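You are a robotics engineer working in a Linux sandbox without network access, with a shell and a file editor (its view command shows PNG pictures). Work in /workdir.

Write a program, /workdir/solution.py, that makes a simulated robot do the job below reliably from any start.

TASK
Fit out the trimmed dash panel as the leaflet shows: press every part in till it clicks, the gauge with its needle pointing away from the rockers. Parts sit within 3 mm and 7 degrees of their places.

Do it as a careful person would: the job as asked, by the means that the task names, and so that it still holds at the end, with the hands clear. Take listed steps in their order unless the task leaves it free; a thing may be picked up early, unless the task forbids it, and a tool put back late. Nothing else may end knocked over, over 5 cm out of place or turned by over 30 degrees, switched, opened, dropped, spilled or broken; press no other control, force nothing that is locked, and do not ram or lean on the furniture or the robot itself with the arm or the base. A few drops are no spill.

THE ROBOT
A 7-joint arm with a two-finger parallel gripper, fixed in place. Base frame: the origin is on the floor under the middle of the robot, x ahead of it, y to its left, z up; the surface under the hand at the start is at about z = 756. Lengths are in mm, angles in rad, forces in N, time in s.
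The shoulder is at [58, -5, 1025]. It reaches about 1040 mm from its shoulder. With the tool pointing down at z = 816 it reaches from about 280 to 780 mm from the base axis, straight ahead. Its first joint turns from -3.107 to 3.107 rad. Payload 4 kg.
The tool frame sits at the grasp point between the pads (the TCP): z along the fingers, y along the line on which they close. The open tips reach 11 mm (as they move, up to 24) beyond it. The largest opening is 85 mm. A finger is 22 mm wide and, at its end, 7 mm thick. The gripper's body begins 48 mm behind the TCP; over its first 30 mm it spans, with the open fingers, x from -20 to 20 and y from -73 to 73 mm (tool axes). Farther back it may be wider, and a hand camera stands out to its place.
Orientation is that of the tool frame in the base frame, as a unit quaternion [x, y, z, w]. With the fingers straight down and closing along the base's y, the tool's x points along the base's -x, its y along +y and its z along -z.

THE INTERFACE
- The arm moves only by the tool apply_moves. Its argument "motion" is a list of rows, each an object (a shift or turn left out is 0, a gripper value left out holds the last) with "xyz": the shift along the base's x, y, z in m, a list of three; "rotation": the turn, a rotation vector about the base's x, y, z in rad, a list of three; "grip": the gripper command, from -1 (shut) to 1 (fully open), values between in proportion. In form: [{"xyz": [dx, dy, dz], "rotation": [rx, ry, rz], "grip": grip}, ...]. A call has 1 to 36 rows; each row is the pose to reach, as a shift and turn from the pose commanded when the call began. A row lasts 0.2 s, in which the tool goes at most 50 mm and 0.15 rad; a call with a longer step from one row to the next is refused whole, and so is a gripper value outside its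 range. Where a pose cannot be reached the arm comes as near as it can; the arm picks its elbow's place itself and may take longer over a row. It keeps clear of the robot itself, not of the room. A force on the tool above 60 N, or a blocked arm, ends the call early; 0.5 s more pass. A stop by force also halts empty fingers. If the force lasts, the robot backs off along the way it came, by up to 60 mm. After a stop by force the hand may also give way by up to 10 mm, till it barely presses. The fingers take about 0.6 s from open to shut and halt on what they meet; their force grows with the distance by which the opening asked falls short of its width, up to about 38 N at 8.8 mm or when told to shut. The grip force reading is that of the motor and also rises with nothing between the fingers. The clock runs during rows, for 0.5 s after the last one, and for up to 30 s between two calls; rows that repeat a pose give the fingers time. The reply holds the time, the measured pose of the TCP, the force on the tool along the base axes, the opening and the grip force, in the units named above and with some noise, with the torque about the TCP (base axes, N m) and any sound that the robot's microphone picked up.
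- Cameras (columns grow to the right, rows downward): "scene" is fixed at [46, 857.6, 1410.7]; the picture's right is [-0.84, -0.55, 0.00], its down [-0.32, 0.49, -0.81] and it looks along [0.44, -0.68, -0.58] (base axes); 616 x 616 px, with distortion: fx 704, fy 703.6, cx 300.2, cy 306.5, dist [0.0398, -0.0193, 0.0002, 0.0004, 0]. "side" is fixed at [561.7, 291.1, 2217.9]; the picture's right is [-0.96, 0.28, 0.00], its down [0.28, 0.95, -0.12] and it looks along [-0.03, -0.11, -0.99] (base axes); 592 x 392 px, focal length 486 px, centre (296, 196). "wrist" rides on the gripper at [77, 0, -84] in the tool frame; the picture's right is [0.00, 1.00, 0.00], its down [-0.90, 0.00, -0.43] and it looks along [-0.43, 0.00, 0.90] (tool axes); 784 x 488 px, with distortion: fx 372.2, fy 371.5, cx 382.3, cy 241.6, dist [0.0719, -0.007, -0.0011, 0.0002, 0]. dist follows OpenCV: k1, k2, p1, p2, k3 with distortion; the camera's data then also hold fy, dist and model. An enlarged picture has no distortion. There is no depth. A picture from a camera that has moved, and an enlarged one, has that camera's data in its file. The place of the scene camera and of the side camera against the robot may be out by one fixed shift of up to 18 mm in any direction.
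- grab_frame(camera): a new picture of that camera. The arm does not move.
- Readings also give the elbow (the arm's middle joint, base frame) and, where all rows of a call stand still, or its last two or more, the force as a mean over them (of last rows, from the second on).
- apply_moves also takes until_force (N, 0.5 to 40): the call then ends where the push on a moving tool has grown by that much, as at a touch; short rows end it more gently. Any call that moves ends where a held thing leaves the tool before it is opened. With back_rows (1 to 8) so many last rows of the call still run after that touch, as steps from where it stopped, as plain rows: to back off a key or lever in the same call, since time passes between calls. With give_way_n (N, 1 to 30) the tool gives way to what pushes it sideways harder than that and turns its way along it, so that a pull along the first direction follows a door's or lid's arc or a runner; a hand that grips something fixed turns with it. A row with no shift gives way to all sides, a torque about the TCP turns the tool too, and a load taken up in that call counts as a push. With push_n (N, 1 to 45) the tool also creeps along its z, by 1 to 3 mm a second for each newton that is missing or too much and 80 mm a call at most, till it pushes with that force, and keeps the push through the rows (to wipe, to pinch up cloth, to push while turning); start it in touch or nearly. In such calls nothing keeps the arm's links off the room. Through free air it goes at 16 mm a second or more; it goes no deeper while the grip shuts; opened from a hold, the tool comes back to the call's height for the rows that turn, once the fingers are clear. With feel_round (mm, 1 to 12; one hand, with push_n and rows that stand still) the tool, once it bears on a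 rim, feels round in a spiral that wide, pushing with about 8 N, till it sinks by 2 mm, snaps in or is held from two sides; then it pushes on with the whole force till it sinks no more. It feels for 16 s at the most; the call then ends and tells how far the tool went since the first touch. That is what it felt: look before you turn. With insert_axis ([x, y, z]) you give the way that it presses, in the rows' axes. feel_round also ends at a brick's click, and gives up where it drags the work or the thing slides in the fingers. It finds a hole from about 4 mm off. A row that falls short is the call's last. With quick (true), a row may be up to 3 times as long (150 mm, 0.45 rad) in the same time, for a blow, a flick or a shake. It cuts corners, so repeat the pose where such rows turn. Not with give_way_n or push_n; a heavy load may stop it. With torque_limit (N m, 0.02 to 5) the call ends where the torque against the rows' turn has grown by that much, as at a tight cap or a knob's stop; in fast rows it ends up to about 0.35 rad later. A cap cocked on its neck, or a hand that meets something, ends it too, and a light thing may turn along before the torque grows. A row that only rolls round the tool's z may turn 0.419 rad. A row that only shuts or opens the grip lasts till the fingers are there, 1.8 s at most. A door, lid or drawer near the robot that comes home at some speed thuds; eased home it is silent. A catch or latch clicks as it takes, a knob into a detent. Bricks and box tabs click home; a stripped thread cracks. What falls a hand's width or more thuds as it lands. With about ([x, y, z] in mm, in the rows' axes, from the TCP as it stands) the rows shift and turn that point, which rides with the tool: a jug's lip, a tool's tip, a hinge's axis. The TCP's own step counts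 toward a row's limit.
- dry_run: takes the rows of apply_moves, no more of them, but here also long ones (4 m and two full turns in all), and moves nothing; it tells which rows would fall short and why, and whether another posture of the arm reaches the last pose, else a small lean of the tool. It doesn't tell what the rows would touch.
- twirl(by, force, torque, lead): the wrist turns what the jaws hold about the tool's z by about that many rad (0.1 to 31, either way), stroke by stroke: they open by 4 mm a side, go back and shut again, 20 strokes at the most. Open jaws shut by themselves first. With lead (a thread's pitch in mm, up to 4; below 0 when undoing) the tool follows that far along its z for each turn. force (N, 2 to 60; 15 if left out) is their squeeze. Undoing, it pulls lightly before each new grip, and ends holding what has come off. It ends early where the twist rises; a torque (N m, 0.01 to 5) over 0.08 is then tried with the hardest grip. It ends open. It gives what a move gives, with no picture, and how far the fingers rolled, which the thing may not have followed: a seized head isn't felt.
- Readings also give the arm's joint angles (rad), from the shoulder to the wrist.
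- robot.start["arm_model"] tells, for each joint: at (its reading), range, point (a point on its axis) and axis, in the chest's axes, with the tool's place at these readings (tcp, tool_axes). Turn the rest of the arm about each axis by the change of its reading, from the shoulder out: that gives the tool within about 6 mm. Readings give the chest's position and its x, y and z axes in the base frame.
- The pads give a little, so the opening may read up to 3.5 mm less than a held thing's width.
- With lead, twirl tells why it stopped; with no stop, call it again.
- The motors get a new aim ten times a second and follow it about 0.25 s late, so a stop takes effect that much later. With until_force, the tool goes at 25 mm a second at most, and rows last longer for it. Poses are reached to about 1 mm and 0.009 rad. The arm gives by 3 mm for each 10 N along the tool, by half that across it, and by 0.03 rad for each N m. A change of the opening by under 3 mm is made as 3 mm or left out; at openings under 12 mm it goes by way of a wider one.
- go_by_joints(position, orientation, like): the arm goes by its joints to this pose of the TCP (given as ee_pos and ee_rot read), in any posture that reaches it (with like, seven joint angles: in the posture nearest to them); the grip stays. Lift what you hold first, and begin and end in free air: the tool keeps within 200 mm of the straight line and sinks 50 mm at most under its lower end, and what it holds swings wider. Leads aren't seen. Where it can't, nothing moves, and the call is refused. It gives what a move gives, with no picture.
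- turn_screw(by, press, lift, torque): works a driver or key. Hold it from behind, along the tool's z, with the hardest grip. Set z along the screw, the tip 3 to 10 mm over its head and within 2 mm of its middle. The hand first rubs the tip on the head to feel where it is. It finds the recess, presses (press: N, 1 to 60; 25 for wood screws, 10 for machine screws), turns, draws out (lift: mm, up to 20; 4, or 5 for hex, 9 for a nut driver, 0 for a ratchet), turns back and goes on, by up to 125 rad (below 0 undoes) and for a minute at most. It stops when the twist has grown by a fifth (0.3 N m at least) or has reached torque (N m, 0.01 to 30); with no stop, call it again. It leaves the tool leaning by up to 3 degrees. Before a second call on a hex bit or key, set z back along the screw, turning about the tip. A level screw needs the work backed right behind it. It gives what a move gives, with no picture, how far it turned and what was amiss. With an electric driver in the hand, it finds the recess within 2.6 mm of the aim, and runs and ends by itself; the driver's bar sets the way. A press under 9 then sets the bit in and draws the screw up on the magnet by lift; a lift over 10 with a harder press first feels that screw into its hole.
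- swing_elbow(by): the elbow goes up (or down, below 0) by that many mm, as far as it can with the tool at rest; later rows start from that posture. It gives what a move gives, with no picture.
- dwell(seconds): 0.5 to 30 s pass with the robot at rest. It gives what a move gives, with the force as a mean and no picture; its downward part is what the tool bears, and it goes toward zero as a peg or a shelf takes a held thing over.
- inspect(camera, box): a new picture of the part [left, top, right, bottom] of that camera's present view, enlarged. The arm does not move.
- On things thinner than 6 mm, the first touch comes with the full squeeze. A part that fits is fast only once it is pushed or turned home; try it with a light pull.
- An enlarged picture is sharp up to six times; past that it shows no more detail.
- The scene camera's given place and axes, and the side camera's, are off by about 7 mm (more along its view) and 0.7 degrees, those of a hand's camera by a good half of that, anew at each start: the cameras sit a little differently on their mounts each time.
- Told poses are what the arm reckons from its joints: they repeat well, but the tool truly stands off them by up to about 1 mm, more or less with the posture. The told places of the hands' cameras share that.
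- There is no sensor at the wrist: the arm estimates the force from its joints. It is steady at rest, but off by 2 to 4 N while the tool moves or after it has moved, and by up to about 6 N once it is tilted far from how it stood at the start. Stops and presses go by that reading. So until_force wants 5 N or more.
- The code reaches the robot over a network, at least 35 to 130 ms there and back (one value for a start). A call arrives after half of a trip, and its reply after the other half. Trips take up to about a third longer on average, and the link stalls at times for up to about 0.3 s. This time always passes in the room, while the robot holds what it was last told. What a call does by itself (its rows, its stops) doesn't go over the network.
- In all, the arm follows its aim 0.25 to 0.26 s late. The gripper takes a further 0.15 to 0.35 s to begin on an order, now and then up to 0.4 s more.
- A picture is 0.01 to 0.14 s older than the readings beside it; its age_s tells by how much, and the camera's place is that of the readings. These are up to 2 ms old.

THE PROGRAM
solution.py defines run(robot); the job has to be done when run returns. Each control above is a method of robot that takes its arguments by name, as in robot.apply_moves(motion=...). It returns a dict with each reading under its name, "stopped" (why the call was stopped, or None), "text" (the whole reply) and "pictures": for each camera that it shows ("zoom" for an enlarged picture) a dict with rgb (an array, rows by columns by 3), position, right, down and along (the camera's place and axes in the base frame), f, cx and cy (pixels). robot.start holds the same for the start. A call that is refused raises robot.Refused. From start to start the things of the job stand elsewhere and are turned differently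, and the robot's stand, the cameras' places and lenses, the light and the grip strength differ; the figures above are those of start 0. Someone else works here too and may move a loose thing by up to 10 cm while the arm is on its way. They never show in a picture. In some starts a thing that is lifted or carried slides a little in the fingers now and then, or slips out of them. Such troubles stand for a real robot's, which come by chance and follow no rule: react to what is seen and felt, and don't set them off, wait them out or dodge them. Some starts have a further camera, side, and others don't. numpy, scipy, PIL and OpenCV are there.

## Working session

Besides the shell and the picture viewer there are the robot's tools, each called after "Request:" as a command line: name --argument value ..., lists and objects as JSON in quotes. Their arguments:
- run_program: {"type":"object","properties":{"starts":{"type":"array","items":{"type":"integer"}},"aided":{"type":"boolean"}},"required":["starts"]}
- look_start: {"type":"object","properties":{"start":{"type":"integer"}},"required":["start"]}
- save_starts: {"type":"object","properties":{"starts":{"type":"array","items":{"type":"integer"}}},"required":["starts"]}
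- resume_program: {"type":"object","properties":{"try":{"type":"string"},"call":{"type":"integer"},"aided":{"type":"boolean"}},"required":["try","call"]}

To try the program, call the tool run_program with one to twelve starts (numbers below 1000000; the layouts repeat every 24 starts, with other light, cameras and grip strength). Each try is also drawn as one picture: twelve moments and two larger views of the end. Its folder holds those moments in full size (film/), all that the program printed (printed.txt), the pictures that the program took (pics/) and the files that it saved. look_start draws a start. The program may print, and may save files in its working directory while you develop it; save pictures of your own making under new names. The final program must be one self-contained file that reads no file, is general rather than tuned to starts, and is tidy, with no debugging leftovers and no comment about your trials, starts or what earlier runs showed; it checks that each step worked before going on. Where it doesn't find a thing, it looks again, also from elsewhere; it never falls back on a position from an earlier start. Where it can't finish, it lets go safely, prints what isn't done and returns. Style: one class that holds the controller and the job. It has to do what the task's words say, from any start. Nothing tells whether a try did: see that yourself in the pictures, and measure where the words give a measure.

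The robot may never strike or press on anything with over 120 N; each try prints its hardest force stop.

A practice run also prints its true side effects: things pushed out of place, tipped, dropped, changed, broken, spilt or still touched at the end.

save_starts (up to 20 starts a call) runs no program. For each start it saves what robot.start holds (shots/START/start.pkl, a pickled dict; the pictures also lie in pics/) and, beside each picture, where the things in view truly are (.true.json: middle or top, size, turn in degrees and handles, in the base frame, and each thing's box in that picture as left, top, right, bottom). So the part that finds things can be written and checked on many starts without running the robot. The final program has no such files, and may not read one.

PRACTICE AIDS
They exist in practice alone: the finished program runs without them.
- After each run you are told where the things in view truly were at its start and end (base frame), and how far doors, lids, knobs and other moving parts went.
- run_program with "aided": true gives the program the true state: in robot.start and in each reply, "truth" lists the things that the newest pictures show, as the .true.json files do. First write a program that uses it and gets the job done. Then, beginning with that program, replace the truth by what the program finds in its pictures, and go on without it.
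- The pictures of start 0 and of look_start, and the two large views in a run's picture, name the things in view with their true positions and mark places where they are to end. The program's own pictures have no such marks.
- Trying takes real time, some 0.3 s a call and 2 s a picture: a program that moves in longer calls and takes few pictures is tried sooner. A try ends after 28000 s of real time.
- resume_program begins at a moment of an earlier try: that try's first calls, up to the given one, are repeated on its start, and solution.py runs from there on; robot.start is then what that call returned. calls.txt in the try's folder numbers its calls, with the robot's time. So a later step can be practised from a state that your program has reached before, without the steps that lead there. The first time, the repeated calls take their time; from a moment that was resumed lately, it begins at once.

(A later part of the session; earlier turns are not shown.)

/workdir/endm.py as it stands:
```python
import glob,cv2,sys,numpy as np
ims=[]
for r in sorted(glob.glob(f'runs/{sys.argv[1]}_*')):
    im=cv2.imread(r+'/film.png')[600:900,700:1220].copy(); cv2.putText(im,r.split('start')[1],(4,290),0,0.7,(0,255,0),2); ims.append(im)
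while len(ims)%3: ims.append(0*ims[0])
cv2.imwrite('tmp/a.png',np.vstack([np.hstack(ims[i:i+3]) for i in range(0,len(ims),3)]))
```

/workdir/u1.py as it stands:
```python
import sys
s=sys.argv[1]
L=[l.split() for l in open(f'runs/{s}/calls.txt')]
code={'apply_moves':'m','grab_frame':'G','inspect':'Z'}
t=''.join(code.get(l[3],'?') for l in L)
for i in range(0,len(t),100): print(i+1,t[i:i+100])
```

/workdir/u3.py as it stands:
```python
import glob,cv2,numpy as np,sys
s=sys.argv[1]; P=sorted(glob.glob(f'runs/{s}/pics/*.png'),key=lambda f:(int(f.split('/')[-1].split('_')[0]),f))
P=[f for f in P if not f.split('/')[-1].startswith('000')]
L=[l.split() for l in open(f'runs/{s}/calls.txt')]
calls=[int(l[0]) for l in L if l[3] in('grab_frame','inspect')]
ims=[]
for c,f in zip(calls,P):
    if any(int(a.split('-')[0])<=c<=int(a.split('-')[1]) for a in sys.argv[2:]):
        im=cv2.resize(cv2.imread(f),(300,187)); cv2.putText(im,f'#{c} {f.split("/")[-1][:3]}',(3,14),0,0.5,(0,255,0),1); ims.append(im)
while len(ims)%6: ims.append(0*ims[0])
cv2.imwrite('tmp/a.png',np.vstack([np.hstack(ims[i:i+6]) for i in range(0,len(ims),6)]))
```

```bash
cd /workdir && python endm.py 032 && cp tmp/a.png tmp/b.png && md5sum solution.py runs/032_start240000/solution.py && python u1.py 032_start240000 && python u1.py 032_start240010
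```

```text
da43695561a0cfc7c3fbe4d28e6530ff  solution.py
da43695561a0cfc7c3fbe4d28e6530ff  runs/032_start240000/solution.py
1 ?mGmGmGmGmmmmmGmGmGmGmGmGZmZmmmmZmmmmmmmmmmGZmZmmmmZmmmmmmmmmmmmGZmZmmmmZmmmmmmmZmmmmmmGZmZmmmmZmmmm
101 mmmmmmmGZmZmmmmZmmmmmmmmmmmGZmZmmmmZmmmmmmmmmGZmZmmZmGmGZmmGZmGZmZmmmmZmmmmmmmmmGZmZmmmmZmmmmmmmmmmm
201 GZmZmmmmZmmmmmmmmmmmGZmZmmmmZmmmmmmmmmmmGZmZmmmmZmmmmmmmmmGZmZmmmmZmmmmmmmmmmmGZmZmmmmZmmmmmmmmmGZmZ
301 mmmmZmmmmmmmmmmmGZmZmmmmZmmmmmmmmmGZmZmmmmZmmmmmmmmmmmmGZmZmmmmZmmmmmmmmmmmGZmZmmmmZmmmmmmmmmmmmGZmZ
401 mmmmZmmmmmmmmmmm
1 ?mGmGmGmGmmmmmGmGmGmGmGmGZmZmmmmZmmmmmmmmmmmmGZmZmmmmZmmmmmmmmmmmGZmZmmmmZmmmmmmZmG?mGZmmGZmGZmZmmmm
101 ZmmmmmmmZmmmmmmGZmZmmmmZmmmmmmmmmmGZmZmmmmZmmmmmmmmmmmGZmZmmmmZmmmmmmmmmGZmZmmmmZmmmmmmmmmmmGZmZmmmm
201 ZmmmmmmmmmGZmZmmmmZmmmmmmmmmGZmZmmmmZmmmmmmmmmGZmZmmmmZmmmmmmmmmGZmZmmmmZmmmmmmmmmGZmZmmmmmmZmGmGZmm
301 GZmGZmZmmmmZmmmmmmmmmGZmZmmmmZmmmmmmmmmGZmZmmmmZmmmmmmmmmmmGZmZmmmmZmmmmmmmmmGZmZmmmmZmmmmmmmmmmmGZm
401 ZmmmmZmmmmmmmmmmmmGZmZmmmmZmmmmmmmmm
```

View /workdir/tmp/b.png

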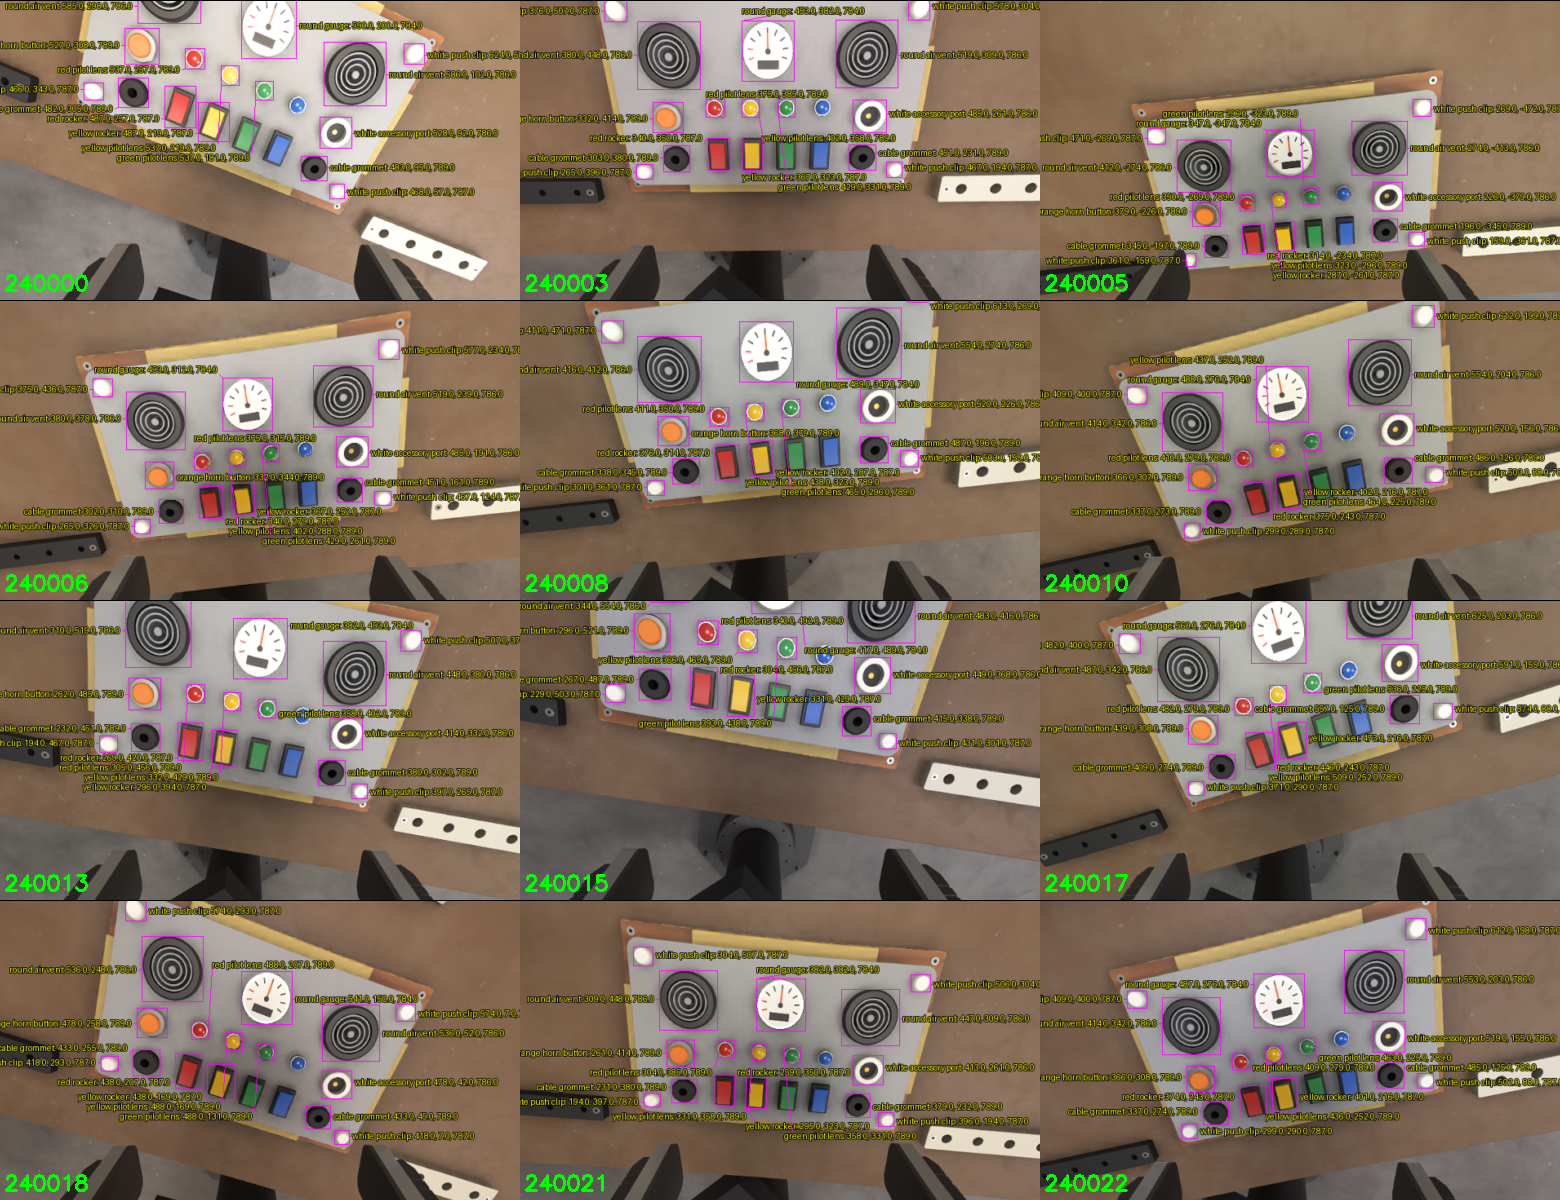

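```bash
cd /workdir && python u3.py 032_start240010 66-84 283-298 && cp tmp/a.png tmp/c.png && python u3.py 032_start240000 146-157 && python - <<'E'
import cv2,numpy as np
cv2.imwrite('tmp/c.png',np.vstack([cv2.imread('tmp/c.png'),cv2.imread('tmp/a.png')]))
E
python endm.py 029
```

```text
(no output)
```

View /workdir/tmp/c.png

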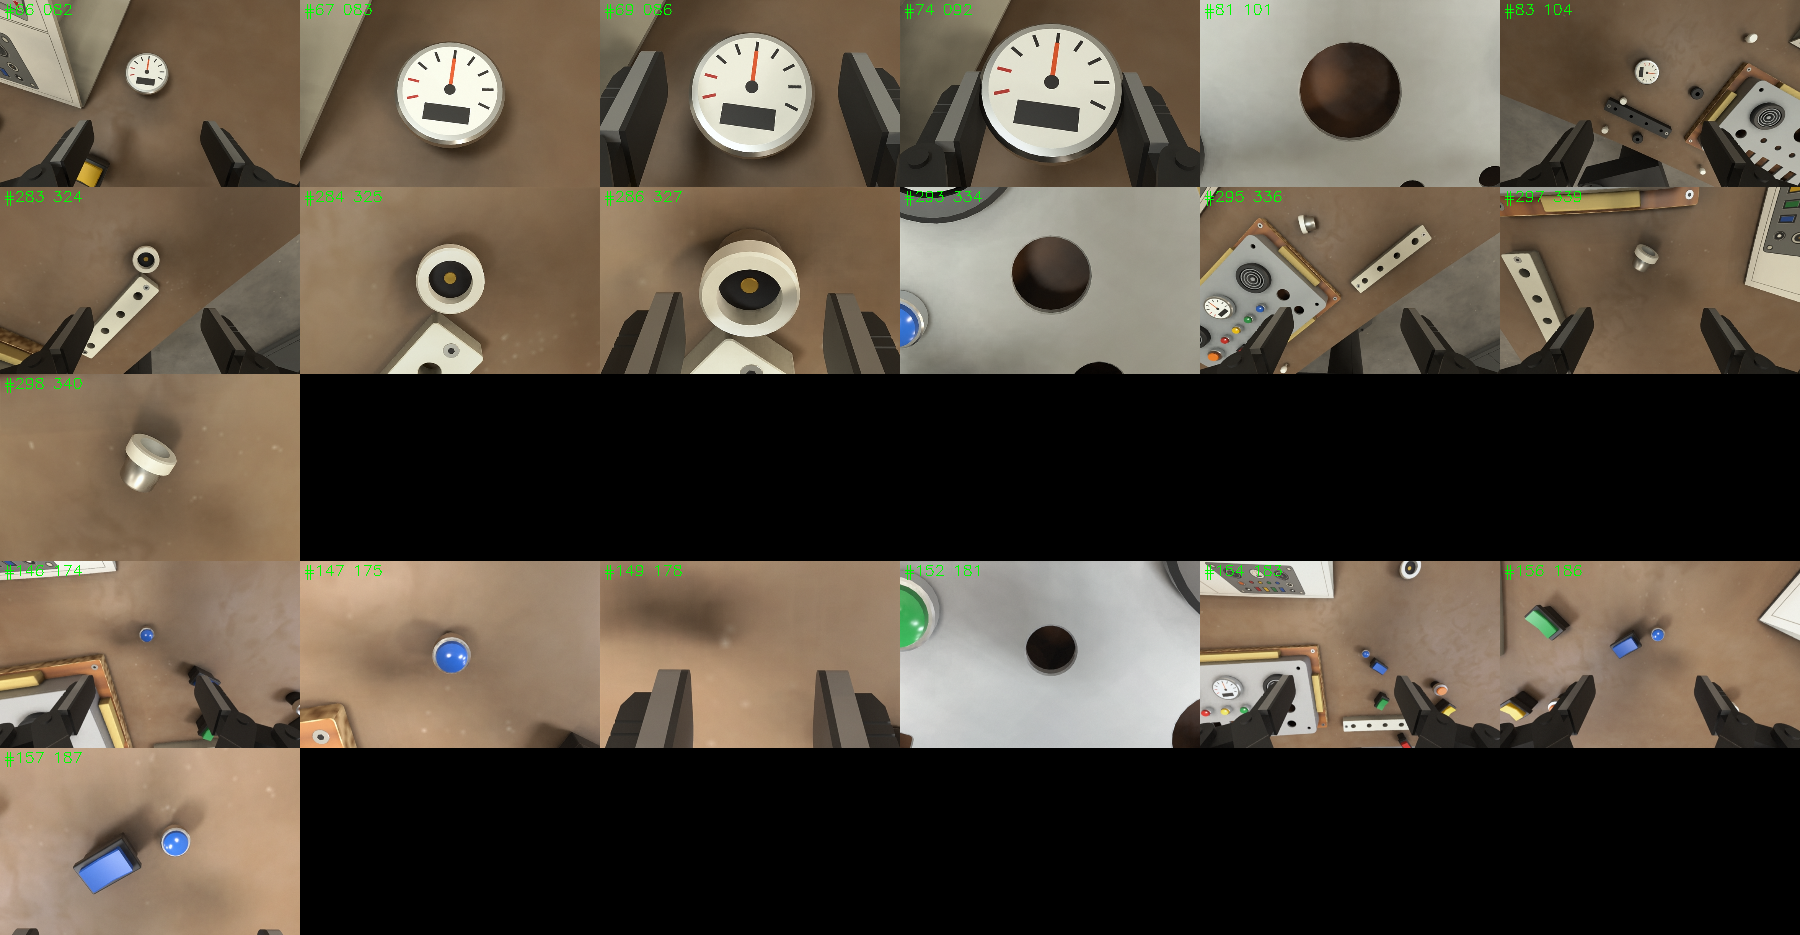

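View /workdir/tmp/a.png

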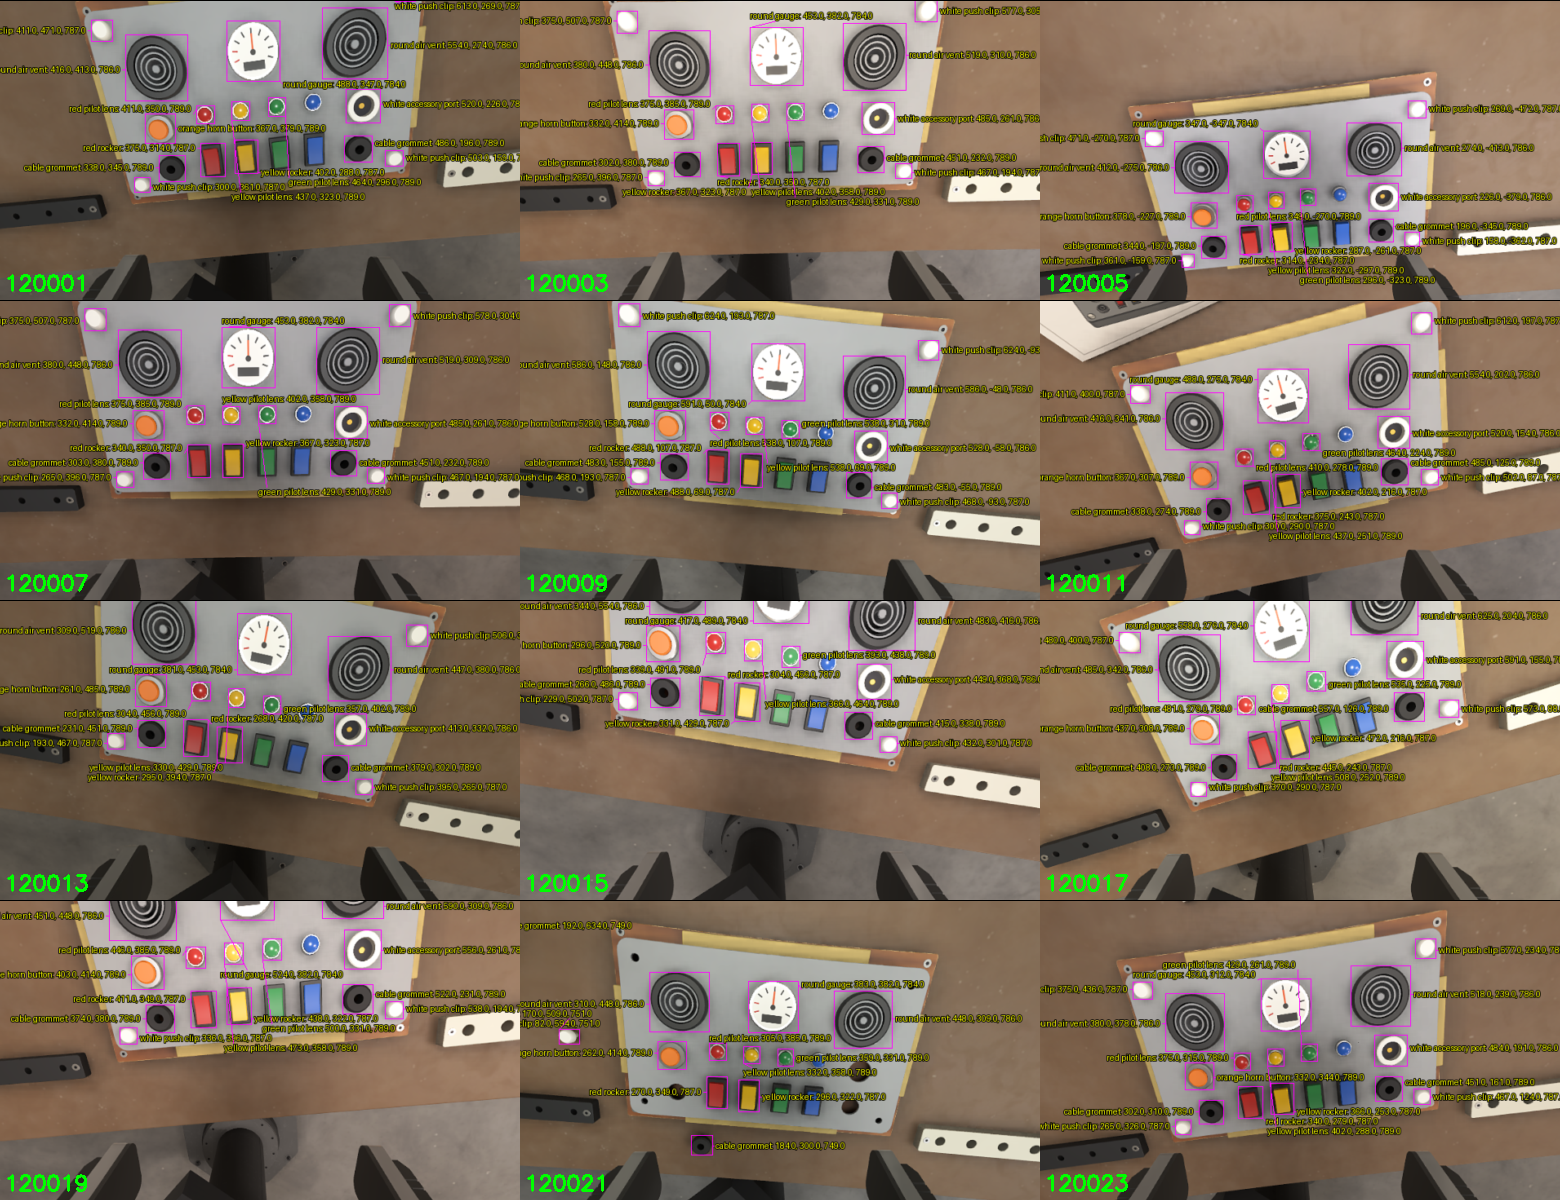

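```bash
cd /workdir && python - <<'E'
import glob,cv2,numpy as np
rows=[]
for r in ('029_start120013','032_start240013'):
    P=sorted(glob.glob(f'runs/{r}/pics/*_wrist.png'))
    rows.append(np.hstack([cv2.resize(cv2.imread(f),(392,244)) for f in P[-4:]]))
    im=cv2.imread(f'runs/{r}/film.png')[680:780,880:1076]; rows.append(np.hstack([cv2.resize(im,(784,400)),np.zeros((400,784,3),np.uint8)]))
cv2.imwrite('tmp/a.png',np.vstack(rows))
E
```

```text
(no output)
```

View /workdir/tmp/a.png

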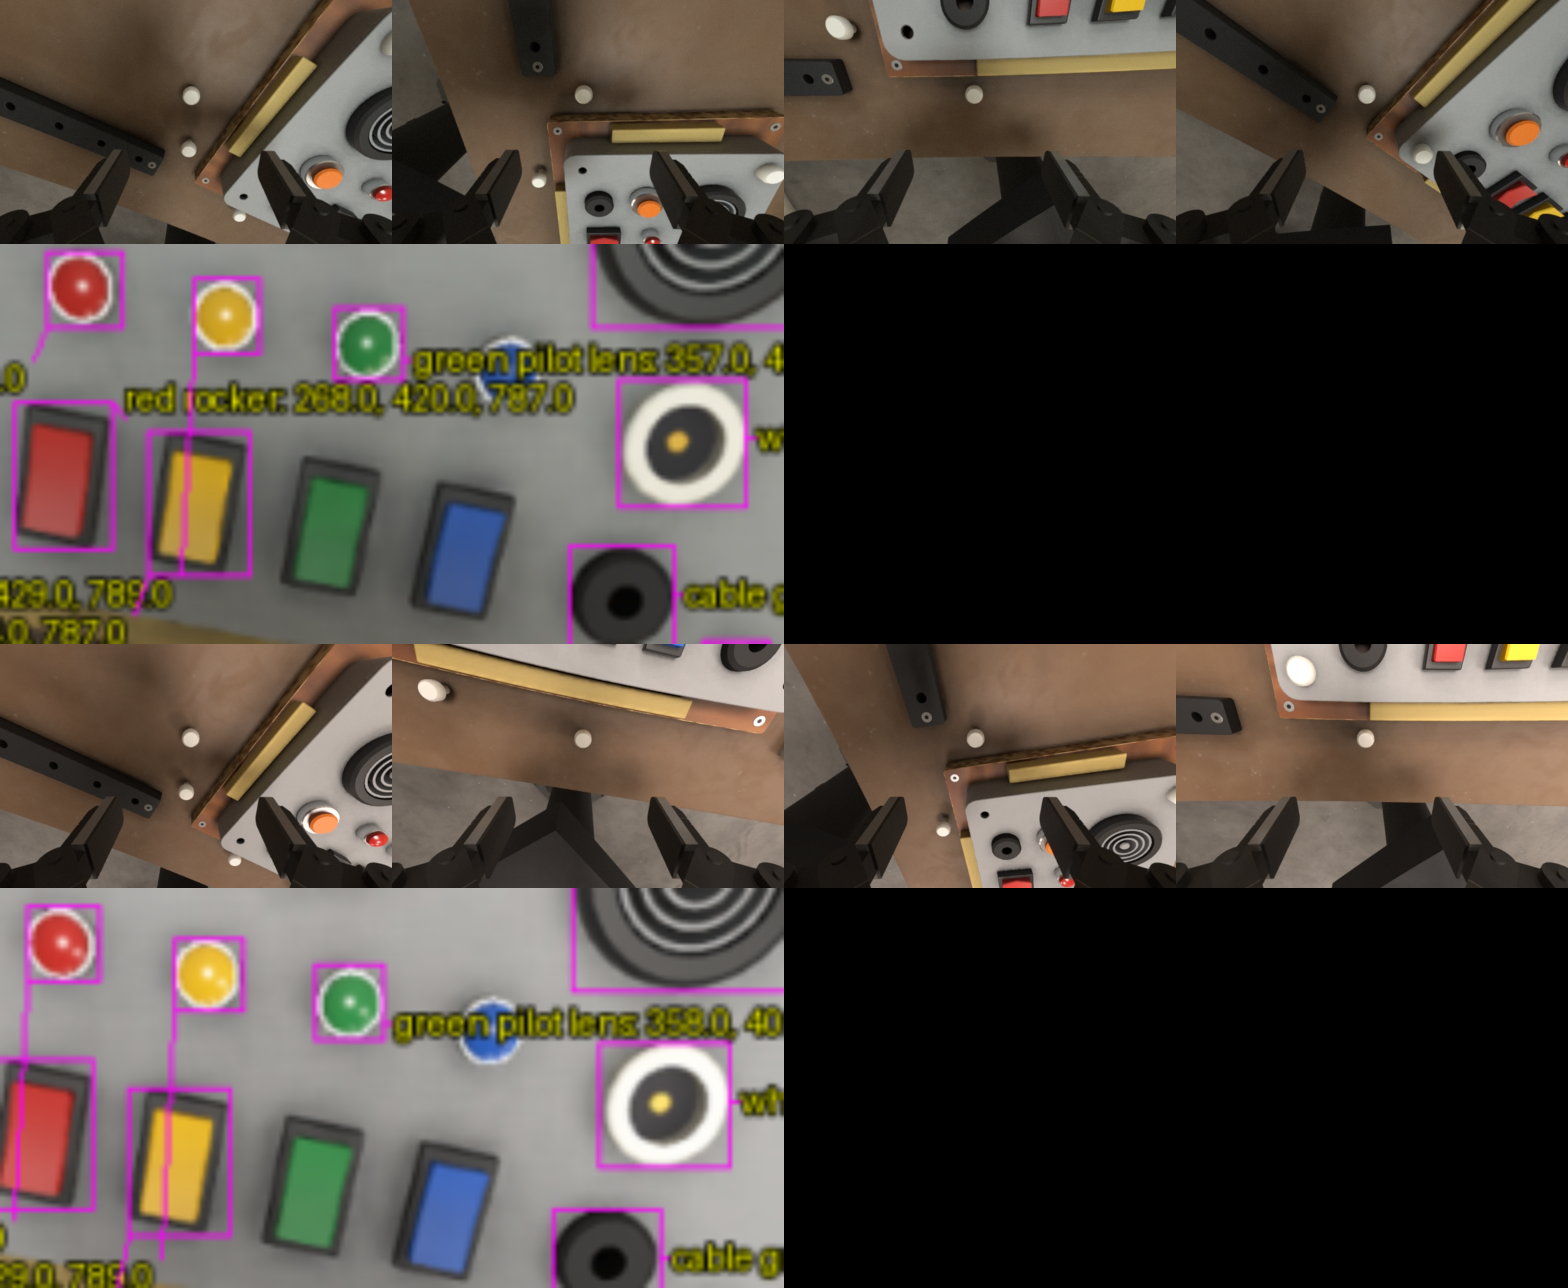

